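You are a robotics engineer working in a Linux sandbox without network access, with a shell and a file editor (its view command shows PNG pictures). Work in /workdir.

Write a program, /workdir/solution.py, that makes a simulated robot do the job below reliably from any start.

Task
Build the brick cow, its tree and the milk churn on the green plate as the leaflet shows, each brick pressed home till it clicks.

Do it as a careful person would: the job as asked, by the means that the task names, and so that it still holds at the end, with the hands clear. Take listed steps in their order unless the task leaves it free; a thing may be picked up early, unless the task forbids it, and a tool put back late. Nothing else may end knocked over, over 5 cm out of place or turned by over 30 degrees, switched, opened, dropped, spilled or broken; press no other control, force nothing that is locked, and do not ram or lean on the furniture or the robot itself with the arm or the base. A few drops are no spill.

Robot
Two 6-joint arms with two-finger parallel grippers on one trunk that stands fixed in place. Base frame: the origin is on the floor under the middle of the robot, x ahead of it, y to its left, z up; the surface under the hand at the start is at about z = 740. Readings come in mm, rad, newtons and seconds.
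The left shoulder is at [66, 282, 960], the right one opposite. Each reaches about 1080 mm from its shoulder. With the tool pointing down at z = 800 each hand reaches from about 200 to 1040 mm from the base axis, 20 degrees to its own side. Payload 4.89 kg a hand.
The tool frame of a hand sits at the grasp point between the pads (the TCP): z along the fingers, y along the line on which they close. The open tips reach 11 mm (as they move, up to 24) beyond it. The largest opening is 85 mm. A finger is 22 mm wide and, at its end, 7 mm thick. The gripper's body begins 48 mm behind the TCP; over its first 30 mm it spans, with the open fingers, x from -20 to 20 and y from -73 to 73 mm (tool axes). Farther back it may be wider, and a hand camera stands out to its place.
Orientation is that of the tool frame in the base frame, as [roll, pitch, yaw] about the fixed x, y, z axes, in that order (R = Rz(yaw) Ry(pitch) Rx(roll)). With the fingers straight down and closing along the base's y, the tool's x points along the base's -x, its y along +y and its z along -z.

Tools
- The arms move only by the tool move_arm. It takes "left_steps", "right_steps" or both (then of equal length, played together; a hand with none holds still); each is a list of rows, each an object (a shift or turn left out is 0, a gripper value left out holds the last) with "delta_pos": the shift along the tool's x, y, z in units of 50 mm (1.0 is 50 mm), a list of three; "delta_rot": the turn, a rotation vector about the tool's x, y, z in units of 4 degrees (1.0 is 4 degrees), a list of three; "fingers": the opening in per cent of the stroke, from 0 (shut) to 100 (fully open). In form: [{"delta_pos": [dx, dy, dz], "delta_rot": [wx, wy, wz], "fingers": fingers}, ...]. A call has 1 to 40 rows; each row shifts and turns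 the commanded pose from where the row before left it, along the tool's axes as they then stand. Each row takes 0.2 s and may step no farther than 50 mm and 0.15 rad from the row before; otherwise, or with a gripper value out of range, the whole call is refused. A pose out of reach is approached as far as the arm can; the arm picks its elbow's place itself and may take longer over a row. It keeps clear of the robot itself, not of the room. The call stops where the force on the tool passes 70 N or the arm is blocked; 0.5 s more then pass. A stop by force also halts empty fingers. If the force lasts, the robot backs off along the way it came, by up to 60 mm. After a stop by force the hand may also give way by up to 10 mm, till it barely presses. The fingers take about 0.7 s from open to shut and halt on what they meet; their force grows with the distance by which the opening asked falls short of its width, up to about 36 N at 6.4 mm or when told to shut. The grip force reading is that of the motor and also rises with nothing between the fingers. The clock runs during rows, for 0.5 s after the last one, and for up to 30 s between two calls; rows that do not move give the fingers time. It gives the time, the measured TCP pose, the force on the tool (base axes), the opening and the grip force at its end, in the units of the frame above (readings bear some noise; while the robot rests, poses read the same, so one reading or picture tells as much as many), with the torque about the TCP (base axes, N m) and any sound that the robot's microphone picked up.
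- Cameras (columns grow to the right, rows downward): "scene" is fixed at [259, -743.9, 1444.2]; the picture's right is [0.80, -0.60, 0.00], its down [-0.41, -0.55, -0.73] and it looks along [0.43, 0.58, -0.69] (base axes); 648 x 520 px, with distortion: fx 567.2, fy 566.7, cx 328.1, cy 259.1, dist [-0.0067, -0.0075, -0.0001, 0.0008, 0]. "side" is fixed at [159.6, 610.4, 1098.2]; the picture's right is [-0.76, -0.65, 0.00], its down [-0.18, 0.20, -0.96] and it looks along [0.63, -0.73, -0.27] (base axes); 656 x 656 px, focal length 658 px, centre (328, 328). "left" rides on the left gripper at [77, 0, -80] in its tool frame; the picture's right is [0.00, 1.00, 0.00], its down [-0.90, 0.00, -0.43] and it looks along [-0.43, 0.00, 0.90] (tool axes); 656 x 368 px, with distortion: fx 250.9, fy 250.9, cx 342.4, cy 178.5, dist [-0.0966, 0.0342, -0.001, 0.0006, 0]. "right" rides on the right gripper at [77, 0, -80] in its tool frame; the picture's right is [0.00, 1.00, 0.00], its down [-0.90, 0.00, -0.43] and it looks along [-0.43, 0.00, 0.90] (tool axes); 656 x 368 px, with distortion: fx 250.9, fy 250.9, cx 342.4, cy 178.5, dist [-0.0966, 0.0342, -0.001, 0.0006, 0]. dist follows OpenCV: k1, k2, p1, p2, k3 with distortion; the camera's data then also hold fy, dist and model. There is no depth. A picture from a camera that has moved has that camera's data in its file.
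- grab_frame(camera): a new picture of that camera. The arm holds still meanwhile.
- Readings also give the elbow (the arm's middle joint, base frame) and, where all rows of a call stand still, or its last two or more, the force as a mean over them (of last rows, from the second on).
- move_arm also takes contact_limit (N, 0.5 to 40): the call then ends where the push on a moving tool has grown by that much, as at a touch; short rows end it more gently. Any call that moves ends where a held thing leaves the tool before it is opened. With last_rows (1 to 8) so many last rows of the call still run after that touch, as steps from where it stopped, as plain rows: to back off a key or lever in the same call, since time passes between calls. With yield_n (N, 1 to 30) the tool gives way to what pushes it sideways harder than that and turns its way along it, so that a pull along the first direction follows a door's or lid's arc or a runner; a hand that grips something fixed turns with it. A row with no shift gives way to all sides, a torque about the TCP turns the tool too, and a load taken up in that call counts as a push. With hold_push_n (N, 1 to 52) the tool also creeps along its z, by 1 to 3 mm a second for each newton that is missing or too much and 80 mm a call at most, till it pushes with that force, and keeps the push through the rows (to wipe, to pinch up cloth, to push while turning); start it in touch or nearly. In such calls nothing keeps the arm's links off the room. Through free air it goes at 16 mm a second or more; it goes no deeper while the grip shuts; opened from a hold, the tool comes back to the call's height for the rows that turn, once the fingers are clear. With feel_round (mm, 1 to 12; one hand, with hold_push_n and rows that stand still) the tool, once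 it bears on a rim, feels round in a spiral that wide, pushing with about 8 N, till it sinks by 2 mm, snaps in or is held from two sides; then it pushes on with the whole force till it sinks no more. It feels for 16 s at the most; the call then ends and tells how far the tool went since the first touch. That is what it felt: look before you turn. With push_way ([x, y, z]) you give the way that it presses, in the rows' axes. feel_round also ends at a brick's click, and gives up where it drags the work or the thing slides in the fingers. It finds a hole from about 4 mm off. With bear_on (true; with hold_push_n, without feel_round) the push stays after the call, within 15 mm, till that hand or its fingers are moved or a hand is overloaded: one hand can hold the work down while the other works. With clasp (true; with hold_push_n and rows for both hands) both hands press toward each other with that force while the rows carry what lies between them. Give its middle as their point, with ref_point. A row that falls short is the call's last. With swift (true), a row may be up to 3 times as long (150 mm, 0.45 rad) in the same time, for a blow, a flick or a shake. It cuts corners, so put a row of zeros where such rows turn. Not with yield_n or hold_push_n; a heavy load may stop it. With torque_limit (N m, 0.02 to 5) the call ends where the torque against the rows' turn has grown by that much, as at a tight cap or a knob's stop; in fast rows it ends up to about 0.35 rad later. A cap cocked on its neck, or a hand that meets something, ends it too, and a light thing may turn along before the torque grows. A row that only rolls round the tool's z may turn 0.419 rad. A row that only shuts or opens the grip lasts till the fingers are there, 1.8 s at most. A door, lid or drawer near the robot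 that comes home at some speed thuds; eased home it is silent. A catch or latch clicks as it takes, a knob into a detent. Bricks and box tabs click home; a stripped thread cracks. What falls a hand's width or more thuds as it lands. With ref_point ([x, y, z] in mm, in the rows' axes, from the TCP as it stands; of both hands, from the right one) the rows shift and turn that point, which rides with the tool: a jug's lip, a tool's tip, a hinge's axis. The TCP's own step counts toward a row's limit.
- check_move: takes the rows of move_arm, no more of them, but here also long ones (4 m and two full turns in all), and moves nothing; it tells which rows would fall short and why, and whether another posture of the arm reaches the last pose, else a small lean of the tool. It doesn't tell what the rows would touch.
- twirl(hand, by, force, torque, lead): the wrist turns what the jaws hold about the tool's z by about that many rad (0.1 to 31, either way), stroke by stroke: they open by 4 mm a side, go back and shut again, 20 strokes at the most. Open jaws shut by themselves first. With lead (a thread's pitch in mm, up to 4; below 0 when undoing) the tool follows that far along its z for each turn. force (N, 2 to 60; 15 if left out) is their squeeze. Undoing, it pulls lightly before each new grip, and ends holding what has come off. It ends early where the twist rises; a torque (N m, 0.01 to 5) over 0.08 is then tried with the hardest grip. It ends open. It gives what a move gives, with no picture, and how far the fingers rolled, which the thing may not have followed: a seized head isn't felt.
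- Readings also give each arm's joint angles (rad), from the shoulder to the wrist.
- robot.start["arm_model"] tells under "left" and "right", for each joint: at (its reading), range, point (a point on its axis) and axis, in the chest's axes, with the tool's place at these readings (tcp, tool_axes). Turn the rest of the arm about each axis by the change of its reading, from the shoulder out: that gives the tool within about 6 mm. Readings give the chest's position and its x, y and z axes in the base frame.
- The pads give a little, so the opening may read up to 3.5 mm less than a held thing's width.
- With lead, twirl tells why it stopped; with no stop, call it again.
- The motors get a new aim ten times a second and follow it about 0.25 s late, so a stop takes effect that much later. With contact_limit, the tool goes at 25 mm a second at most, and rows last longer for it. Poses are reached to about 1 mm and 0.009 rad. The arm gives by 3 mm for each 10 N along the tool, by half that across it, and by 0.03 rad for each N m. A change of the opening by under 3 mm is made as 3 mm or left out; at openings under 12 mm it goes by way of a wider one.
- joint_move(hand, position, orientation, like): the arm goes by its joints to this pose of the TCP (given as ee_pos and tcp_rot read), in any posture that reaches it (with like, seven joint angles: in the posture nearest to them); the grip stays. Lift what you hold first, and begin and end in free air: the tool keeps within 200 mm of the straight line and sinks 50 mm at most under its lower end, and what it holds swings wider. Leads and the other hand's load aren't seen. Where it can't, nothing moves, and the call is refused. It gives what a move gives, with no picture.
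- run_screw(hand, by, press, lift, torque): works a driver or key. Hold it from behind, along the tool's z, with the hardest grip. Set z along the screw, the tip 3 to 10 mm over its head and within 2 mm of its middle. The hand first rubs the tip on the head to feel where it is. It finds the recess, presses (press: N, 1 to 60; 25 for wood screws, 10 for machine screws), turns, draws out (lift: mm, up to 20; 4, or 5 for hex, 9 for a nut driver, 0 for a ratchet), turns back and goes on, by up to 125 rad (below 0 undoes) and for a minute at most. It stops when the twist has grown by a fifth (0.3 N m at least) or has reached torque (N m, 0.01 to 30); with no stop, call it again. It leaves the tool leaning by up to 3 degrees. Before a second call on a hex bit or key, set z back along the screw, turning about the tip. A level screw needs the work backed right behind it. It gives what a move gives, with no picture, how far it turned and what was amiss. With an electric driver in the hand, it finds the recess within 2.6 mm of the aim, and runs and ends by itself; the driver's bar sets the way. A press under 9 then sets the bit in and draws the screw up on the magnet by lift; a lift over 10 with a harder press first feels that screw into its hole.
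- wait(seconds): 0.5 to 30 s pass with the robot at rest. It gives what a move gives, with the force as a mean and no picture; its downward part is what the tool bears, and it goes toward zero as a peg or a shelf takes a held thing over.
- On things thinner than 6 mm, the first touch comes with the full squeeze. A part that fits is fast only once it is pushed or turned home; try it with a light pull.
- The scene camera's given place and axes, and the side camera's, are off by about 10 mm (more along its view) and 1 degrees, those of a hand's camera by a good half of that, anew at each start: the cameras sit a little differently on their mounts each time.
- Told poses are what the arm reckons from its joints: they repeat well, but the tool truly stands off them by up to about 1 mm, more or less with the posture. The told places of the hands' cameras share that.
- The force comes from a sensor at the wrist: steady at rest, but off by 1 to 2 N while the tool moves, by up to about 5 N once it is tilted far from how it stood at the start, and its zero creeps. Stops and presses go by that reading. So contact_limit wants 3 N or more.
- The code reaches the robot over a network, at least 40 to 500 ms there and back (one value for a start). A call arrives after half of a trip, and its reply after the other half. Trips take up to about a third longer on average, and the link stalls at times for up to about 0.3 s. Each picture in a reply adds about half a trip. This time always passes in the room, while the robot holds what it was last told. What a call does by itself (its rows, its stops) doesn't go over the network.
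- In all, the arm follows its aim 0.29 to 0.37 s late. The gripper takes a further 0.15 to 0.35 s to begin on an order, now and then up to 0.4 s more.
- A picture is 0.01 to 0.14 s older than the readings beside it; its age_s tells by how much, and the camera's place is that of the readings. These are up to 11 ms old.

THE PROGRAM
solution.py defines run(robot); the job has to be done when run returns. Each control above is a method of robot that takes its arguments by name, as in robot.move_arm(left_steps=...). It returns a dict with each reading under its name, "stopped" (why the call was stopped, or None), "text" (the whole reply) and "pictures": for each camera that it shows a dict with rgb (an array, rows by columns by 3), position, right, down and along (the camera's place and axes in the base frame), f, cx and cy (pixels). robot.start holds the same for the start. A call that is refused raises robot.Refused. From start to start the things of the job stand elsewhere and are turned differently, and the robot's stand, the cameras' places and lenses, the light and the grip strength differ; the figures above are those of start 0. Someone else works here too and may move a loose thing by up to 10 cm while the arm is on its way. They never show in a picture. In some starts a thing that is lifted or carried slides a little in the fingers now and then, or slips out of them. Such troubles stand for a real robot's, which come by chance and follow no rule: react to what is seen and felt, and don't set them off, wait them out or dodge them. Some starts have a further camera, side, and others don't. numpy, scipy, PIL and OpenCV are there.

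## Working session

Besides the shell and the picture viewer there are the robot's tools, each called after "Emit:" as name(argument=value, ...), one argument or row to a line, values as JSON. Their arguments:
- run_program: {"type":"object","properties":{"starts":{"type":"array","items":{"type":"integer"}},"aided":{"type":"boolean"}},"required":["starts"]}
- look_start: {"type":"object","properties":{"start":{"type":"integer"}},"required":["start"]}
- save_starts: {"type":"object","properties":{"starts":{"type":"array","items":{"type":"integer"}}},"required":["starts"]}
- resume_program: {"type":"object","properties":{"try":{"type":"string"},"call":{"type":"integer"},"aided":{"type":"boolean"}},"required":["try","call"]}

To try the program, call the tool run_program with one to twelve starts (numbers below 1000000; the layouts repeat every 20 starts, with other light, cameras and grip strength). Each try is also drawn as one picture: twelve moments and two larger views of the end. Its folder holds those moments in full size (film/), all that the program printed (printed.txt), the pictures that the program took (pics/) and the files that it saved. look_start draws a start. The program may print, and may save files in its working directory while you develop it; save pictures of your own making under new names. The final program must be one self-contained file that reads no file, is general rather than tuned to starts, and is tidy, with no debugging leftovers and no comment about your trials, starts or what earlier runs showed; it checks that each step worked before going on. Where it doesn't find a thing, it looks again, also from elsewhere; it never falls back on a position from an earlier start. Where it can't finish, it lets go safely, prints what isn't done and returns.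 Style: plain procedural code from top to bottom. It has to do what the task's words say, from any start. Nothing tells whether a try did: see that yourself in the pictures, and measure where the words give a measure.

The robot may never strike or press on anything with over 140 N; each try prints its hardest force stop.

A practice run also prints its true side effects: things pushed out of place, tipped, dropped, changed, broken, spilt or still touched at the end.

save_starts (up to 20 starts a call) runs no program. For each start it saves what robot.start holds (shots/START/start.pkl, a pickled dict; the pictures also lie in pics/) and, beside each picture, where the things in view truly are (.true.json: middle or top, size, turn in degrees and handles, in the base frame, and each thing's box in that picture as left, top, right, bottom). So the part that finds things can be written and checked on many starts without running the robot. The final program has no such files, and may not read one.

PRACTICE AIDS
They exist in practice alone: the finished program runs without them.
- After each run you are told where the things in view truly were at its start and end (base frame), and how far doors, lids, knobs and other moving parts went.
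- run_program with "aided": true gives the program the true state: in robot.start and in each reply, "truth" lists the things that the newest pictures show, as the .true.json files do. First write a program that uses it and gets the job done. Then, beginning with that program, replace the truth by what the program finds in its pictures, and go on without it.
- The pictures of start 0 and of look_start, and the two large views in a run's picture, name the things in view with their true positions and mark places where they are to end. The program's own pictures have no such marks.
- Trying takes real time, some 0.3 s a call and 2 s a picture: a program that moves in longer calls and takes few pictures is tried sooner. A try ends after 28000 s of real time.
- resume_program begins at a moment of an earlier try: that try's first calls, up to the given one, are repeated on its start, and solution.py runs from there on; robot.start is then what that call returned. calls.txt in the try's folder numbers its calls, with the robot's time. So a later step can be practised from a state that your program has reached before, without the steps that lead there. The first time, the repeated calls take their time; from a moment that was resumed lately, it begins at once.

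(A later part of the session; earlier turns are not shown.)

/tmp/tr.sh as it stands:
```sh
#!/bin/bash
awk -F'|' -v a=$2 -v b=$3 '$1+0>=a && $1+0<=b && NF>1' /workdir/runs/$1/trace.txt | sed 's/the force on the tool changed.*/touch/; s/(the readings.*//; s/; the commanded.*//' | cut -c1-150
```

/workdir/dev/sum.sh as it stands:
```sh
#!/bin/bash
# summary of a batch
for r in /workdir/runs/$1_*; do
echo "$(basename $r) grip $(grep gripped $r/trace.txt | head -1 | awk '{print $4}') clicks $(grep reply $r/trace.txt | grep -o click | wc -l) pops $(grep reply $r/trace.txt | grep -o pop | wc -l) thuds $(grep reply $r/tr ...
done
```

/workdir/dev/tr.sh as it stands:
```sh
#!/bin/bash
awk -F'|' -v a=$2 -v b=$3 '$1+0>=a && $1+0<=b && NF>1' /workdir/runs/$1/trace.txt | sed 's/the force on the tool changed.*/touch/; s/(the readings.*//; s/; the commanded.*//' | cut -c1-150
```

Emit:
run_program(
  starts=[106,107,108,109,110,111,112,113,114,115,116,117],
)

```text
start 106: the program ran to its end; ended at 875 s after 585 calls; force stops 0; side effects: none; picture: runs/029_start106/film.png
truly, at the start (base frame, mm): green base plate middle [580.0, -152.0, 745.0], turned -89.0 degrees; black two-by-two brick middle [603.0, 363.0, 752.0], turned 40.0 degrees; black two-by-two brick middle [688.0, -230.0, 752.0], turned 75.0 degrees; white two-by-two brick middle [423.0, -235.0, 752.0], turned -179.0 degrees; white two-by-two brick middle [577.0, 49.0, 752.0], turned -60.0 degrees; white two-by-six brick middle [667.0, 229.0, 752.0], turned 3.0 degrees; brown two-by-two brick middle [603.0, -15.0, 752.0], turned -138.0 degrees; white two-by-two brick middle [503.0, 214.0, 752.0], turned -2.0 degrees; brown two-by-three brick middle [505.0, 116.0, 752.0],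 turned 12.0 degrees; white two-by-four building plate middle [456.0, 320.0, 745.0], turned -83.0 degrees; red two-by-three brick middle [502.0, -14.0, 752.0], turned -98.0 degrees; white two-by-four brick middle [471.0, -382.0, 752.0], turned 27.0 degrees; brown two-by-four brick middle [417.0, -69.0, 752.0], turned -85.0 degrees; pink two-by-two sloped brick middle [512.0, -535.0, 752.0], turned 122.0 degrees; yellow round brick middle [683.0, -316.0, 752.0], turned 174.0 degrees; yellow round brick middle [429.0, -137.0, 752.0], turned 32.0 degrees
truly, at the end (base frame, mm): green base plate middle [580.0, -151.0, 745.0], turned -90.0 degrees; black two-by-two brick middle [613.0, -166.0, 758.0], turned 0.0 degrees; black two-by-two brick middle [613.0, -230.0, 758.0], turned 90.0 degrees; white two-by-two brick middle [613.0, -198.0, 816.0], turned -180.0 degrees; white two-by-two brick middle [613.0, -166.0, 777.0], turned 0.0 degrees; white two-by-six brick middle [613.0, -198.0, 797.0], turned -90.0 degrees; brown two-by-two brick middle [613.0, -230.0, 816.0], turned -90.0 degrees; white two-by-two brick middle [613.0, -230.0, 777.0], turned 0.0 degrees; brown two-by-three brick middle [613.0, -158.0, 816.0], turned -90.0 degrees; white two-by-four building plate middle [613.0, -214.0, 829.0], turned -90.0 degrees; red two-by-three brick middle [613.0, -158.0, 835.0], turned -90.0 degrees; white two-by-four brick middle [613.0, -150.0, 854.0], turned 90.0 degrees; brown two-by-four brick middle [613.0, -166.0, 873.0], turned -180.0 degrees; pink two-by-two sloped brick middle [613.0, -134.0, 873.0], turned 90.0 degrees; yellow round brick middle [638.0, -158.0, 892.0], turned -155.0 degrees; yellow round brick middle [590.0, -158.0, 893.0], turned 28.0 degrees
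134|196 !no click black 2x2
259|374 !no click white 2x2
279|402 !search [505.00 117.00]
341|483 !no click red 2x3
The cow, the tree and the churn are built.
calls 586 real s 552

start 107: the program ran to its end; ended at 935 s after 575 calls; force stops 0; side effects: none; picture: runs/029_start107/film.png
truly, at the start (base frame, mm): green base plate middle [665.0, -219.0, 745.0], turned -3.0 degrees; black two-by-two brick middle [463.0, 161.0, 752.0], turned 127.0 degrees; black two-by-two brick middle [488.0, -367.0, 752.0], turned 114.0 degrees; white two-by-two brick middle [507.0, -89.0, 752.0], turned 5.0 degrees; white two-by-two brick middle [661.0, 305.0, 752.0], turned 28.0 degrees; white two-by-six brick middle [530.0, 105.0, 752.0], turned 72.0 degrees; brown two-by-two brick middle [695.0, 7.0, 752.0], turned -15.0 degrees; white two-by-two brick middle [632.0, -4.0, 752.0], turned 49.0 degrees; brown two-by-three brick middle [498.0, 231.0, 752.0], turned 114.0 degrees; white two-by-four building plate middle [737.0, 208.0, 745.0], turned 19.0 degrees; red two-by-three brick middle [567.0, -44.0, 752.0], turned 99.0 degrees; white two-by-four brick middle [594.0, -391.0, 752.0], turned -102.0 degrees; brown two-by-four brick middle [577.0, 331.0, 752.0], turned 110.0 degrees; pink two-by-two sloped brick middle [572.0, -495.0, 752.0], turned 127.0 degrees; yellow round brick middle [478.0, -476.0, 752.0], turned 147.0 degrees; yellow round brick middle [485.0, -563.0, 752.0], turned -120.0 degrees
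truly, at the end (base frame, mm): green base plate middle [663.0, -220.0, 745.0], turned -3.0 degrees; black two-by-two brick middle [744.0, -192.0, 758.0], turned 87.0 degrees; black two-by-two brick middle [680.0, -189.0, 758.0], turned 87.0 degrees; white two-by-two brick middle [744.0, -192.0, 777.0], turned -3.0 degrees; white two-by-two brick middle [712.0, -191.0, 816.0], turned -3.0 degrees; white two-by-six brick middle [712.0, -190.0, 797.0], turned -3.0 degrees; brown two-by-two brick middle [744.0, -192.0, 816.0], turned -3.0 degrees; white two-by-two brick middle [680.0, -189.0, 777.0], turned -3.0 degrees; brown two-by-three brick middle [672.0, -188.0, 816.0], turned 177.0 degrees; white two-by-four building plate middle [728.0, -191.0, 829.0], turned -3.0 degrees; red two-by-three brick middle [672.0, -188.0, 835.0], turned 177.0 degrees; white two-by-four brick middle [664.0, -188.0, 854.0], turned 177.0 degrees; brown two-by-four brick middle [680.0, -189.0, 873.0], turned 87.0 degrees; pink two-by-two sloped brick middle [649.0, -187.0, 873.0], turned 177.0 degrees; yellow round brick middle [674.0, -164.0, 892.0], turned -156.0 degrees; yellow round brick middle [671.0, -212.0, 893.0], turned -93.0 degrees
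168|257 !no click white 2x2
183|276 !no click from above white 2x2
The cow, the tree and the churn are built.
calls 576 real s 540

start 108: the program ran to its end; ended at 918 s after 530 calls; force stops 0; side effects: none; picture: runs/029_start108/film.png
truly, at the start (base frame, mm): green base plate middle [708.0, -101.0, 745.0], turned -89.0 degrees; black two-by-two brick middle [590.0, -64.0, 752.0], turned -22.0 degrees; black two-by-two brick middle [713.0, -523.0, 752.0], turned -150.0 degrees; white two-by-two brick middle [819.0, -261.0, 752.0], turned -73.0 degrees; white two-by-two brick middle [901.0, 234.0, 752.0], turned 46.0 degrees; white two-by-six brick middle [840.0, -131.0, 752.0], turned -116.0 degrees; brown two-by-two brick middle [834.0, 16.0, 752.0], turned -17.0 degrees; white two-by-two brick middle [696.0, 253.0, 752.0], turned -92.0 degrees; brown two-by-three brick middle [613.0, 328.0, 752.0], turned -170.0 degrees; white two-by-four building plate middle [853.0, 95.0, 745.0], turned 103.0 degrees; red two-by-three brick middle [697.0, 82.0, 752.0], turned 6.0 degrees; white two-by-four brick middle [615.0, -462.0, 752.0], turned 29.0 degrees; brown two-by-four brick middle [628.0, 153.0, 752.0], turned -81.0 degrees; pink two-by-two sloped brick middle [844.0, -386.0, 752.0], turned 28.0 degrees; yellow round brick middle [727.0, -262.0, 752.0], turned -174.0 degrees; yellow round brick middle [814.0, -207.0, 752.0], turned 150.0 degrees
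truly, at the end (base frame, mm): green base plate middle [707.0, -104.0, 745.0], turned -89.0 degrees; black two-by-two brick middle [675.0, -89.0, 758.0], turned 1.0 degrees; black two-by-two brick middle [673.0, -25.0, 758.0], turned -89.0 degrees; white two-by-two brick middle [673.0, -25.0, 777.0], turned -89.0 degrees; white two-by-two brick middle [675.0, -57.0, 816.0], turned 1.0 degrees; white two-by-six brick middle [674.0, -57.0, 797.0], turned -89.0 degrees; brown two-by-two brick middle [674.0, -25.0, 816.0], turned 2.0 degrees; white two-by-two brick middle [675.0, -89.0, 777.0], turned -89.0 degrees; brown two-by-three brick middle [676.0, -97.0, 816.0], turned 91.0 degrees; white two-by-four building plate middle [674.0, -41.0, 829.0], turned 91.0 degrees; red two-by-three brick middle [676.0, -97.0, 835.0], turned -89.0 degrees; white two-by-four brick middle [676.0, -105.0, 854.0], turned 91.0 degrees; brown two-by-four brick middle [676.0, -89.0, 873.0], turned -178.0 degrees; pink two-by-two sloped brick middle [677.0, -121.0, 873.0], turned -88.0 degrees; yellow round brick middle [701.0, -96.0, 892.0], turned -108.0 degrees; yellow round brick middle [653.0, -98.0, 893.0], turned 160.0 degrees
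377|652 !search [727.00 -262.00]
The cow, the tree and the churn are built.
calls 531 real s 542

start 109: the program ran to its end; ended at 985 s after 578 calls; force stops 0; side effects: none; picture: runs/029_start109/film.png
truly, at the start (base frame, mm): green base plate middle [600.0, -33.0, 745.0], turned -165.0 degrees; black two-by-two brick middle [658.0, 100.0, 752.0], turned -71.0 degrees; black two-by-two brick middle [758.0, -1.0, 752.0], turned -51.0 degrees; white two-by-two brick middle [562.0, -165.0, 752.0], turned -118.0 degrees; white two-by-two brick middle [820.0, 433.0, 752.0], turned -102.0 degrees; white two-by-six brick middle [835.0, -72.0, 752.0], turned 178.0 degrees; brown two-by-two brick middle [628.0, 166.0, 752.0], turned -76.0 degrees; white two-by-two brick middle [550.0, 485.0, 752.0], turned 165.0 degrees; brown two-by-three brick middle [576.0, 101.0, 752.0], turned -169.0 degrees; white two-by-four building plate middle [881.0, 139.0, 745.0], turned -29.0 degrees; red two-by-three brick middle [754.0, 134.0, 752.0], turned 47.0 degrees; white two-by-four brick middle [582.0, -264.0, 752.0], turned 101.0 degrees; brown two-by-four brick middle [733.0, 401.0, 752.0], turned 17.0 degrees; pink two-by-two sloped brick middle [691.0, -287.0, 752.0], turned -69.0 degrees; yellow round brick middle [522.0, -221.0, 752.0], turned 38.0 degrees; yellow round brick middle [532.0, -277.0, 752.0], turned -78.0 degrees
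truly, at the end (base frame, mm): green base plate middle [598.0, -33.0, 745.0], turned -166.0 degrees; black two-by-two brick middle [668.0, 17.0, 758.0], turned -76.0 degrees; black two-by-two brick middle [606.0, 2.0, 758.0], turned -76.0 degrees; white two-by-two brick middle [668.0, 17.0, 777.0], turned -76.0 degrees; white two-by-two brick middle [606.0, 2.0, 777.0], turned -76.0 degrees; white two-by-six brick middle [637.0, 10.0, 797.0], turned -166.0 degrees; brown two-by-two brick middle [668.0, 17.0, 816.0], turned -76.0 degrees; white two-by-two brick middle [637.0, 10.0, 816.0], turned -166.0 degrees; brown two-by-three brick middle [598.0, 0.0, 816.0], turned -166.0 degrees; white two-by-four building plate middle [653.0, 13.0, 829.0], turned 14.0 degrees; red two-by-three brick middle [598.0, 0.0, 835.0], turned 14.0 degrees; white two-by-four brick middle [591.0, -2.0, 854.0], turned -166.0 degrees; brown two-by-four brick middle [606.0, 2.0, 873.0], turned -76.0 degrees; pink two-by-two sloped brick middle [575.0, -5.0, 873.0], turned -166.0 degrees; yellow round brick middle [604.0, -23.0, 893.0], turned 39.0 degrees; yellow round brick middle [593.0, 23.0, 893.0], turned -34.0 degrees
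471|787 !put back grey round
The cow, the tree and the churn are built.
calls 579 real s 585

start 110: the program ran to its end; ended at 924 s after 572 calls; force stops 0; side effects: none; picture: runs/029_start110/film.png
truly, at the start (base frame, mm): green base plate middle [663.0, -253.0, 745.0], turned 97.0 degrees; black two-by-two brick middle [580.0, -87.0, 752.0], turned -60.0 degrees; black two-by-two brick middle [486.0, -287.0, 752.0], turned 171.0 degrees; white two-by-two brick middle [585.0, -543.0, 752.0], turned -138.0 degrees; white two-by-two brick middle [487.0, 153.0, 752.0], turned -136.0 degrees; white two-by-six brick middle [465.0, 41.0, 752.0], turned -9.0 degrees; brown two-by-two brick middle [479.0, -73.0, 752.0], turned 74.0 degrees; white two-by-two brick middle [656.0, -80.0, 752.0], turned 20.0 degrees; brown two-by-three brick middle [590.0, 50.0, 752.0], turned -90.0 degrees; white two-by-four building plate middle [704.0, 203.0, 745.0], turned 127.0 degrees; red two-by-three brick middle [514.0, -164.0, 752.0], turned -174.0 degrees; white two-by-four brick middle [440.0, -547.0, 752.0], turned 80.0 degrees; brown two-by-four brick middle [501.0, 330.0, 752.0], turned -179.0 degrees; pink two-by-two sloped brick middle [567.0, -450.0, 752.0], turned 9.0 degrees; yellow round brick middle [411.0, -294.0, 752.0], turned -4.0 degrees; yellow round brick middle [545.0, -220.0, 752.0], turned 45.0 degrees
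truly, at the end (base frame, mm): green base plate middle [665.0, -250.0, 745.0], turned 98.0 degrees; black two-by-two brick middle [631.0, -239.0, 758.0], turned -82.0 degrees; black two-by-two brick middle [622.0, -175.0, 758.0], turned -172.0 degrees; white two-by-two brick middle [627.0, -207.0, 816.0], turned 8.0 degrees; white two-by-two brick middle [631.0, -239.0, 777.0], turned -172.0 degrees; white two-by-six brick middle [627.0, -207.0, 796.0], turned 98.0 degrees; brown two-by-two brick middle [623.0, -175.0, 816.0], turned 8.0 degrees; white two-by-two brick middle [622.0, -175.0, 777.0], turned 8.0 degrees; brown two-by-three brick middle [632.0, -247.0, 816.0], turned 98.0 degrees; white two-by-four building plate middle [625.0, -191.0, 829.0], turned 98.0 degrees; red two-by-three brick middle [632.0, -247.0, 835.0], turned 98.0 degrees; white two-by-four brick middle [634.0, -255.0, 854.0], turned 98.0 degrees; brown two-by-four brick middle [632.0, -239.0, 873.0], turned -172.0 degrees; pink two-by-two sloped brick middle [636.0, -270.0, 873.0], turned -82.0 degrees; yellow round brick middle [609.0, -250.0, 893.0], turned -26.0 degrees; yellow round brick middle [657.0, -243.0, 892.0], turned 40.0 degrees
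90|140 !put back black 2x2
311|487 !no click white 2x4 plate
456|729 !dropped grey round
456|729 !search [776.90 -29.80]
543|870 !put back lime 2x2
The cow, the tree and the churn are built.
calls 573 real s 565

start 111: the program ran to its end; ended at 908 s after 561 calls; force stops 0; side effects: none; picture: runs/029_start111/film.png
truly, at the start (base frame, mm): green base plate middle [586.0, -73.0, 745.0], turned -87.0 degrees; black two-by-two brick middle [453.0, -99.0, 752.0], turned -77.0 degrees; black two-by-two brick middle [752.0, 23.0, 752.0], turned -99.0 degrees; white two-by-two brick middle [670.0, -301.0, 752.0], turned 119.0 degrees; white two-by-two brick middle [508.0, 126.0, 752.0], turned -102.0 degrees; white two-by-six brick middle [537.0, 248.0, 752.0], turned -81.0 degrees; brown two-by-two brick middle [551.0, 391.0, 752.0], turned 20.0 degrees; white two-by-two brick middle [488.0, 461.0, 752.0], turned -66.0 degrees; brown two-by-three brick middle [468.0, 239.0, 752.0], turned 143.0 degrees; white two-by-four building plate middle [681.0, 111.0, 745.0], turned 11.0 degrees; red two-by-three brick middle [845.0, 190.0, 752.0], turned -50.0 degrees; white two-by-four brick middle [508.0, -543.0, 752.0], turned 87.0 degrees; brown two-by-four brick middle [815.0, 282.0, 752.0], turned 173.0 degrees; pink two-by-two sloped brick middle [581.0, -352.0, 752.0], turned -74.0 degrees; yellow round brick middle [693.0, -151.0, 752.0], turned 107.0 degrees; yellow round brick middle [714.0, -402.0, 752.0], turned 31.0 degrees
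truly, at the end (base frame, mm): green base plate middle [586.0, -74.0, 745.0], turned -87.0 degrees; black two-by-two brick middle [621.0, -152.0, 758.0], turned -87.0 degrees; black two-by-two brick middle [618.0, -89.0, 758.0], turned -87.0 degrees; white two-by-two brick middle [621.0, -152.0, 777.0], turned 93.0 degrees; white two-by-two brick middle [618.0, -89.0, 777.0], turned -177.0 degrees; white two-by-six brick middle [620.0, -120.0, 797.0], turned -87.0 degrees; brown two-by-two brick middle [621.0, -152.0, 816.0], turned 3.0 degrees; white two-by-two brick middle [620.0, -120.0, 816.0], turned -177.0 degrees; brown two-by-three brick middle [618.0, -81.0, 816.0], turned 93.0 degrees; white two-by-four building plate middle [621.0, -137.0, 829.0], turned -87.0 degrees; red two-by-three brick middle [618.0, -81.0, 835.0], turned -87.0 degrees; white two-by-four brick middle [618.0, -73.0, 854.0], turned -87.0 degrees; brown two-by-four brick middle [618.0, -89.0, 873.0], turned -177.0 degrees; pink two-by-two sloped brick middle [617.0, -57.0, 873.0], turned 93.0 degrees; yellow round brick middle [594.0, -82.0, 893.0], turned 2.0 degrees; yellow round brick middle [642.0, -79.0, 893.0], turned 76.0 degrees
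395|612 !search [693.00 -151.00]
408|625 !voted yellow round [692.14 -152.22 751.73] 1.77
420|648 !standing yellow round yellow round [693.00 -151.00]
496|785 !put back brown round
The cow, the tree and the churn are built.
calls 562 real s 568

start 112: the program ran to its end; ended at 887 s after 620 calls; force stops 0; side effects: none; picture: runs/029_start112/film.png
truly, at the start (base frame, mm): green base plate middle [688.0, -80.0, 745.0], turned -89.0 degrees; black two-by-two brick middle [769.0, 397.0, 752.0], turned 104.0 degrees; black two-by-two brick middle [503.0, -387.0, 752.0], turned -20.0 degrees; white two-by-two brick middle [527.0, -20.0, 752.0], turned -143.0 degrees; white two-by-two brick middle [498.0, 266.0, 752.0], turned -115.0 degrees; white two-by-six brick middle [587.0, 309.0, 752.0], turned -135.0 degrees; brown two-by-two brick middle [565.0, 190.0, 752.0], turned 11.0 degrees; white two-by-two brick middle [751.0, 139.0, 752.0], turned 79.0 degrees; brown two-by-three brick middle [651.0, 172.0, 752.0], turned -46.0 degrees; white two-by-four building plate middle [553.0, 109.0, 745.0], turned 66.0 degrees; red two-by-three brick middle [682.0, 73.0, 752.0], turned -68.0 degrees; white two-by-four brick middle [612.0, -440.0, 752.0], turned 171.0 degrees; brown two-by-four brick middle [502.0, 450.0, 752.0], turned -85.0 degrees; pink two-by-two sloped brick middle [523.0, -309.0, 752.0], turned 172.0 degrees; yellow round brick middle [617.0, -260.0, 752.0], turned 50.0 degrees; yellow round brick middle [661.0, -253.0, 752.0], turned 142.0 degrees
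truly, at the end (base frame, mm): green base plate middle [688.0, -82.0, 745.0], turned -89.0 degrees; black two-by-two brick middle [721.0, -97.0, 758.0], turned 91.0 degrees; black two-by-two brick middle [722.0, -161.0, 758.0], turned 1.0 degrees; white two-by-two brick middle [721.0, -97.0, 777.0], turned -89.0 degrees; white two-by-two brick middle [721.0, -130.0, 816.0], turned -179.0 degrees; white two-by-six brick middle [721.0, -130.0, 797.0], turned 91.0 degrees; brown two-by-two brick middle [722.0, -161.0, 816.0], turned 1.0 degrees; white two-by-two brick middle [722.0, -161.0, 777.0], turned 91.0 degrees; brown two-by-three brick middle [721.0, -89.0, 816.0], turned -89.0 degrees; white two-by-four building plate middle [722.0, -146.0, 829.0], turned -89.0 degrees; red two-by-three brick middle [721.0, -89.0, 835.0], turned -89.0 degrees; white two-by-four brick middle [721.0, -81.0, 854.0], turned -89.0 degrees; brown two-by-four brick middle [721.0, -97.0, 874.0], turned -179.0 degrees; pink two-by-two sloped brick middle [721.0, -65.0, 874.0], turned 91.0 degrees; yellow round brick middle [697.0, -90.0, 893.0], turned 64.0 degrees; yellow round brick middle [745.0, -89.0, 893.0], turned 173.0 degrees
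199|278 !dropped brown 2x2
201|279 !search [740.90 -157.60]
214|295 !voted brown 2x2 [568.00 186.00 743.90] 0.95
295|392 !dropped white 2x2
295|392 !search [498.60 266.10]
550|773 !put back brown round
The cow, the tree and the churn are built.
calls 621 real s 568

start 113: the program ran to its end; ended at 1127 s after 639 calls; force stops 0; side effects: none; picture: runs/029_start113/film.png
truly, at the start (base frame, mm): green base plate middle [724.0, -218.0, 745.0], turned -7.0 degrees; black two-by-two brick middle [514.0, 86.0, 752.0], turned 32.0 degrees; black two-by-two brick middle [781.0, -106.0, 752.0], turned -148.0 degrees; white two-by-two brick middle [543.0, -370.0, 752.0], turned -45.0 degrees; white two-by-two brick middle [621.0, 198.0, 752.0], turned 24.0 degrees; white two-by-six brick middle [686.0, 11.0, 752.0], turned -138.0 degrees; brown two-by-two brick middle [557.0, -11.0, 752.0], turned 137.0 degrees; white two-by-two brick middle [623.0, 129.0, 752.0], turned -22.0 degrees; brown two-by-three brick middle [574.0, -177.0, 752.0], turned 22.0 degrees; white two-by-four building plate middle [710.0, 199.0, 745.0], turned -105.0 degrees; red two-by-three brick middle [568.0, -90.0, 752.0], turned 127.0 degrees; white two-by-four brick middle [834.0, -500.0, 752.0], turned -164.0 degrees; brown two-by-four brick middle [816.0, 164.0, 752.0], turned 53.0 degrees; pink two-by-two sloped brick middle [606.0, -650.0, 752.0], turned -87.0 degrees; yellow round brick middle [670.0, -331.0, 752.0], turned -119.0 degrees; yellow round brick middle [517.0, -248.0, 752.0], turned 63.0 degrees
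truly, at the end (base frame, mm): green base plate middle [725.0, -219.0, 745.0], turned -9.0 degrees; black two-by-two brick middle [809.0, -200.0, 758.0], turned -9.0 degrees; black two-by-two brick middle [746.0, -190.0, 758.0], turned 171.0 degrees; white two-by-two brick middle [746.0, -190.0, 777.0], turned -9.0 degrees; white two-by-two brick middle [809.0, -200.0, 777.0], turned -9.0 degrees; white two-by-six brick middle [778.0, -195.0, 797.0], turned 171.0 degrees; brown two-by-two brick middle [809.0, -200.0, 816.0], turned 81.0 degrees; white two-by-two brick middle [778.0, -195.0, 816.0], turned -99.0 degrees; brown two-by-three brick middle [738.0, -189.0, 816.0], turned -9.0 degrees; white two-by-four building plate middle [794.0, -198.0, 829.0], turned 171.0 degrees; red two-by-three brick middle [738.0, -189.0, 835.0], turned 171.0 degrees; white two-by-four brick middle [731.0, -188.0, 854.0], turned 171.0 degrees; brown two-by-four brick middle [746.0, -190.0, 873.0], turned 81.0 degrees; pink two-by-two sloped brick middle [715.0, -185.0, 874.0], turned 171.0 degrees; yellow round brick middle [735.0, -213.0, 893.0], turned -98.0 degrees; yellow round brick middle [742.0, -165.0, 893.0], turned 76.0 degrees
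159|281 !no click white 2x2
216|374 !no click white 2x6
343|589 !no click white 2x4 plate
361|615 !search [834.00 -500.00]
471|806 !no click yellow round
471|806 !put back yellow round
502|869 !put back brown round
The cow, the tree and the churn are built.
calls 640 real s 637

start 114: the program ran to its end; ended at 848 s after 574 calls; force stops 0; side effects: none; picture: runs/029_start114/film.png
truly, at the start (base frame, mm): green base plate middle [545.0, -100.0, 745.0], turned -174.0 degrees; black two-by-two brick middle [671.0, 230.0, 752.0], turned 113.0 degrees; black two-by-two brick middle [513.0, 75.0, 752.0], turned 76.0 degrees; white two-by-two brick middle [551.0, -319.0, 752.0], turned 172.0 degrees; white two-by-two brick middle [519.0, 372.0, 752.0], turned 96.0 degrees; white two-by-six brick middle [678.0, 81.0, 752.0], turned 14.0 degrees; brown two-by-two brick middle [570.0, 240.0, 752.0], turned 172.0 degrees; white two-by-two brick middle [482.0, 429.0, 752.0], turned -10.0 degrees; brown two-by-three brick middle [498.0, 231.0, 752.0], turned -162.0 degrees; white two-by-four building plate middle [426.0, 89.0, 745.0], turned 15.0 degrees; red two-by-three brick middle [585.0, 66.0, 752.0], turned -59.0 degrees; white two-by-four brick middle [457.0, -281.0, 752.0], turned -153.0 degrees; brown two-by-four brick middle [739.0, 218.0, 752.0], turned 78.0 degrees; pink two-by-two sloped brick middle [464.0, -487.0, 752.0], turned 105.0 degrees; yellow round brick middle [700.0, -305.0, 752.0], turned -95.0 degrees; yellow round brick middle [524.0, -496.0, 752.0], turned -155.0 degrees
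truly, at the end (base frame, mm): green base plate middle [544.0, -98.0, 745.0], turned -175.0 degrees; black two-by-two brick middle [557.0, -65.0, 758.0], turned 95.0 degrees; black two-by-two brick middle [621.0, -59.0, 758.0], turned 5.0 degrees; white two-by-two brick middle [589.0, -62.0, 816.0], turned -175.0 degrees; white two-by-two brick middle [621.0, -59.0, 777.0], turned 95.0 degrees; white two-by-six brick middle [589.0, -62.0, 797.0], turned 5.0 degrees; brown two-by-two brick middle [621.0, -59.0, 816.0], turned -175.0 degrees; white two-by-two brick middle [557.0, -65.0, 777.0], turned 5.0 degrees; brown two-by-three brick middle [549.0, -65.0, 816.0], turned -175.0 degrees; white two-by-four building plate middle [605.0, -60.0, 829.0], turned 5.0 degrees; red two-by-three brick middle [549.0, -65.0, 835.0], turned -175.0 degrees; white two-by-four brick middle [541.0, -66.0, 854.0], turned -175.0 degrees; brown two-by-four brick middle [557.0, -65.0, 873.0], turned -85.0 degrees; pink two-by-two sloped brick middle [525.0, -67.0, 874.0], turned -175.0 degrees; yellow round brick middle [552.0, -89.0, 893.0], turned -47.0 degrees; yellow round brick middle [547.0, -41.0, 893.0], turned -90.0 degrees
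158|231 !put back white 2x2
362|523 !dropped brown 2x4
362|523 !search [659.00 74.40]
The cow, the tree and the churn are built.
calls 575 real s 520

start 115: the program ran to its end; ended at 945 s after 625 calls; force stops 0; side effects: none; picture: runs/029_start115/film.png
truly, at the start (base frame, mm): green base plate middle [690.0, -174.0, 745.0], turned -84.0 degrees; black two-by-two brick middle [805.0, -125.0, 752.0], turned -70.0 degrees; black two-by-two brick middle [592.0, -384.0, 752.0], turned -35.0 degrees; white two-by-two brick middle [753.0, -387.0, 752.0], turned -24.0 degrees; white two-by-two brick middle [853.0, 20.0, 752.0], turned 24.0 degrees; white two-by-six brick middle [732.0, 32.0, 752.0], turned 79.0 degrees; brown two-by-two brick middle [814.0, 141.0, 752.0], turned 142.0 degrees; white two-by-two brick middle [866.0, 338.0, 752.0], turned 70.0 degrees; brown two-by-three brick middle [625.0, -33.0, 752.0], turned 161.0 degrees; white two-by-four building plate middle [624.0, 171.0, 745.0], turned -170.0 degrees; red two-by-three brick middle [577.0, -96.0, 752.0], turned 4.0 degrees; white two-by-four brick middle [570.0, -188.0, 752.0], turned -91.0 degrees; brown two-by-four brick middle [633.0, 282.0, 752.0], turned -131.0 degrees; pink two-by-two sloped brick middle [844.0, -277.0, 752.0], turned 89.0 degrees; yellow round brick middle [782.0, -338.0, 752.0], turned -19.0 degrees; yellow round brick middle [562.0, -478.0, 752.0], turned -66.0 degrees
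truly, at the end (base frame, mm): green base plate middle [672.0, -178.0, 745.0], turned -102.0 degrees; black two-by-two brick middle [657.0, -93.0, 758.0], turned -102.0 degrees; black two-by-two brick middle [644.0, -155.0, 758.0], turned -12.0 degrees; white two-by-two brick middle [657.0, -93.0, 777.0], turned -12.0 degrees; white two-by-two brick middle [651.0, -124.0, 816.0], turned -102.0 degrees; white two-by-six brick middle [651.0, -124.0, 797.0], turned 78.0 degrees; brown two-by-two brick middle [657.0, -93.0, 816.0], turned 168.0 degrees; white two-by-two brick middle [644.0, -155.0, 777.0], turned 78.0 degrees; brown two-by-three brick middle [642.0, -163.0, 816.0], turned 78.0 degrees; white two-by-four building plate middle [654.0, -109.0, 829.0], turned 78.0 degrees; red two-by-three brick middle [642.0, -164.0, 835.0], turned -102.0 degrees; white two-by-four brick middle [640.0, -172.0, 854.0], turned -102.0 degrees; brown two-by-four brick middle [644.0, -156.0, 873.0], turned 168.0 degrees; pink two-by-two sloped brick middle [637.0, -187.0, 873.0], turned -102.0 degrees; yellow round brick middle [619.0, -159.0, 893.0], turned 0.0 degrees; yellow round brick middle [665.0, -169.0, 893.0], turned -18.0 degrees
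230|329 !put back brown 2x3
310|447 !search [569.00 -187.00]
377|550 !dropped pink slope
377|550 !search [711.80 -189.00]
389|563 !voted pink slope [656.00 -206.00 743.63] 2.74
401|582 !lying pink slope [656.00 -210.00 751.63] 7.97 misfit 4.51 centre [658.26 -207.12 764.35] up [-0.13 0.00 0.99] x [-0.98 -0.15 -0.13]
401|582 !righting right width 36.42 approach [0.00 0.50 -0.87] release [0.00 0.50 -0.87] up [-0.13 0.00 0.99] at [580.26 -341.60 742.03]
424|646 !plate found [672.00 -178.00 739.63 -0.00 -0.00 -102.27]
445|675 !put back pink slope
481|728 !firm up {'click': 14, 'pop': 1} 0
The cow, the tree and the churn are built.
calls 626 real s 609

start 116: the program ran to its end; ended at 999 s after 560 calls; force stops 0; side effects: none; picture: runs/029_start116/film.png
truly, at the start (base frame, mm): green base plate middle [644.0, -161.0, 745.0], turned -89.0 degrees; black two-by-two brick middle [774.0, 269.0, 752.0], turned 8.0 degrees; black two-by-two brick middle [679.0, -22.0, 752.0], turned 180.0 degrees; white two-by-two brick middle [644.0, -350.0, 752.0], turned 175.0 degrees; white two-by-two brick middle [712.0, 250.0, 752.0], turned 166.0 degrees; white two-by-six brick middle [721.0, 150.0, 752.0], turned 18.0 degrees; brown two-by-two brick middle [580.0, 56.0, 752.0], turned -146.0 degrees; white two-by-two brick middle [762.0, -87.0, 752.0], turned 28.0 degrees; brown two-by-three brick middle [665.0, 38.0, 752.0], turned -173.0 degrees; white two-by-four building plate middle [529.0, 258.0, 745.0], turned -116.0 degrees; red two-by-three brick middle [758.0, -171.0, 752.0], turned 143.0 degrees; white two-by-four brick middle [576.0, -305.0, 752.0], turned -168.0 degrees; brown two-by-four brick middle [847.0, 306.0, 752.0], turned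 175.0 degrees; pink two-by-two sloped brick middle [783.0, -293.0, 752.0], turned -2.0 degrees; yellow round brick middle [836.0, -346.0, 752.0], turned 50.0 degrees; yellow round brick middle [524.0, -14.0, 752.0], turned 171.0 degrees
truly, at the end (base frame, mm): green base plate middle [643.0, -160.0, 745.0], turned -90.0 degrees; black two-by-two brick middle [611.0, -144.0, 758.0], turned 0.0 degrees; black two-by-two brick middle [611.0, -80.0, 758.0], turned -180.0 degrees; white two-by-two brick middle [611.0, -112.0, 816.0], turned -90.0 degrees; white two-by-two brick middle [611.0, -80.0, 777.0], turned -180.0 degrees; white two-by-six brick middle [611.0, -112.0, 796.0], turned -90.0 degrees; brown two-by-two brick middle [611.0, -80.0, 816.0], turned -90.0 degrees; white two-by-two brick middle [611.0, -144.0, 777.0], turned 90.0 degrees; brown two-by-three brick middle [611.0, -152.0, 816.0], turned -90.0 degrees; white two-by-four building plate middle [611.0, -96.0, 829.0], turned -90.0 degrees; red two-by-three brick middle [611.0, -152.0, 835.0], turned -90.0 degrees; white two-by-four brick middle [612.0, -160.0, 854.0], turned -90.0 degrees; brown two-by-four brick middle [612.0, -144.0, 873.0], turned -180.0 degrees; pink two-by-two sloped brick middle [612.0, -176.0, 873.0], turned -90.0 degrees; yellow round brick middle [588.0, -152.0, 893.0], turned 50.0 degrees; yellow round brick middle [636.0, -152.0, 892.0], turned -174.0 degrees
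174|308 !put back white 2x6
226|398 !no click brown 2x2
424|752 !dropped yellow round
426|754 !search [669.70 -132.20]
The cow, the tree and the churn are built.
calls 561 real s 593

start 117: the program ran to its end; ended at 934 s after 563 calls; force stops 0; side effects: none; picture: runs/029_start117/film.png
truly, at the start (base frame, mm): green base plate middle [553.0, -174.0, 745.0], turned -4.0 degrees; black two-by-two brick middle [643.0, 246.0, 752.0], turned -4.0 degrees; black two-by-two brick middle [540.0, -424.0, 752.0], turned -29.0 degrees; white two-by-two brick middle [478.0, -455.0, 752.0], turned 96.0 degrees; white two-by-two brick middle [554.0, -51.0, 752.0], turned -163.0 degrees; white two-by-six brick middle [429.0, 128.0, 752.0], turned -90.0 degrees; brown two-by-two brick middle [646.0, 90.0, 752.0], turned 152.0 degrees; white two-by-two brick middle [550.0, 10.0, 752.0], turned -149.0 degrees; brown two-by-three brick middle [473.0, 32.0, 752.0], turned -113.0 degrees; white two-by-four building plate middle [497.0, 214.0, 745.0], turned -8.0 degrees; red two-by-three brick middle [651.0, 4.0, 752.0], turned -178.0 degrees; white two-by-four brick middle [648.0, -305.0, 752.0], turned 159.0 degrees; brown two-by-four brick middle [569.0, 100.0, 752.0], turned 58.0 degrees; pink two-by-two sloped brick middle [599.0, -661.0, 752.0], turned 155.0 degrees; yellow round brick middle [514.0, -287.0, 752.0], turned -56.0 degrees; yellow round brick middle [707.0, -482.0, 752.0], turned 137.0 degrees
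truly, at the end (base frame, mm): green base plate middle [554.0, -176.0, 745.0], turned -4.0 degrees; black two-by-two brick middle [572.0, -146.0, 758.0], turned -4.0 degrees; black two-by-two brick middle [636.0, -150.0, 758.0], turned -4.0 degrees; white two-by-two brick middle [604.0, -148.0, 816.0], turned 86.0 degrees; white two-by-two brick middle [572.0, -145.0, 777.0], turned -94.0 degrees; white two-by-six brick middle [604.0, -148.0, 797.0], turned -4.0 degrees; brown two-by-two brick middle [636.0, -150.0, 816.0], turned 176.0 degrees; white two-by-two brick middle [636.0, -150.0, 777.0], turned -94.0 degrees; brown two-by-three brick middle [565.0, -145.0, 816.0], turned 176.0 degrees; white two-by-four building plate middle [620.0, -149.0, 829.0], turned -4.0 degrees; red two-by-three brick middle [565.0, -145.0, 835.0], turned 176.0 degrees; white two-by-four brick middle [557.0, -144.0, 854.0], turned 176.0 degrees; brown two-by-four brick middle [573.0, -145.0, 873.0], turned 86.0 degrees; pink two-by-two sloped brick middle [541.0, -143.0, 873.0], turned 176.0 degrees; yellow round brick middle [563.0, -168.0, 893.0], turned -43.0 degrees; yellow round brick middle [566.0, -121.0, 893.0], turned 176.0 degrees
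319|517 !no click white 2x4 plate
The cow, the tree and the churn are built.
calls 564 real s 552
```

```bash
cd /workdir && ls && dev/sum.sh 029
```

```text
__pycache__
build.sh
dev
pics
runs
shots
solution.py
src
start0
029_start106 grip 22.30 clicks 20 pops 0 thuds 0 t 581|867: 134 no click black 2x2;259 no click white 2x2;341 no click red 2x3;
029_start107 grip 25.60 clicks 20 pops 0 thuds 0 t 571|927: 168 no click white 2x2;183 no click from above white 2x2;
029_start108 grip 42.10 clicks 20 pops 0 thuds 0 t 526|909: 
029_start109 grip 30.30 clicks 20 pops 0 thuds 0 t 574|977: 471 put back grey round;
029_start110 grip 21.70 clicks 20 pops 0 thuds 1 t 568|917: 90 put back black 2x2;311 no click white 2x4 plate;456 dropped grey round;543 put back lime 2x2;
029_start111 grip 24.80 clicks 20 pops 0 thuds 0 t 557|900: 420 standing yellow round yellow round;496 put back brown round;
029_start112 grip 21.10 clicks 20 pops 0 thuds 0 t 615|876: 199 dropped brown 2x2;295 dropped white 2x2;550 put back brown round;
029_start113 grip 32.60 clicks 20 pops 0 thuds 0 t 635|1118: 159 no click white 2x2;216 no click white 2x6;343 no click white 2x4 plate;471 no click yellow round;471 put back yellow round;502 put back brown round;
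029_start114 grip 42.80 clicks 20 pops 0 thuds 1 t 569|835: 158 put back white 2x2;362 dropped brown 2x4;
029_start115 grip 41.10 clicks 21 pops 1 thuds 1 t 621|938: 230 put back brown 2x3;377 dropped pink slope;401 righting right;424 plate found;445 put back pink slope;481 firm up {'click': 14, 'pop': 1} 0;
029_start116 grip 35.90 clicks 20 pops 0 thuds 0 t 556|991: 174 put back white 2x6;226 no click brown 2x2;424 dropped yellow round;
029_start117 grip 20.20 clicks 20 pops 0 thuds 0 t 559|926: 319 no click white 2x4 plate;
```

```bash
cd /workdir && dev/tr.sh 029_start115 370 428
```

```text
373|539 gripped 31.70 40.30 off [0.00 0.33 0.88 -0.02 0.30 0.07] seen [1.04 -0.16 -0.03] 0.88 free [1.12 -0.12 0.63]
375|547 reply thud stopped in row 25 (right hand): the held thing left the tool
377|550 !dropped pink slope
377|550 !search [711.80 -189.00]
389|563 stock 1 7 of 8 ['pink slope']
389|563 !voted pink slope [656.00 -206.00 743.63] 2.74
401|582 !lying pink slope [656.00 -210.00 751.63] 7.97 misfit 4.51 centre [658.26 -207.12 764.35] up [-0.13 0.00 0.99] x [-0.98 -0.15 -0.13]
401|582 !righting right width 36.42 approach [0.00 0.50 -0.87] release [0.00 0.50 -0.87] up [-0.13 0.00 0.99] at [580.26 -341.60 742.03]
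405|616 reached [0.03 -0.07 0.18 -0.17 0.03 -0.24]
406|618 pinched 32.00
409|628 reply None stopped in row 13 (right hand): touch
409|628 set down [-0.23 -0.20 -0.79 0.12 -0.08 0.16] [-0.80 -0.40 0.80]
424|646 !plate found [672.00 -178.00 739.63 -0.00 -0.00 -102.27]
```

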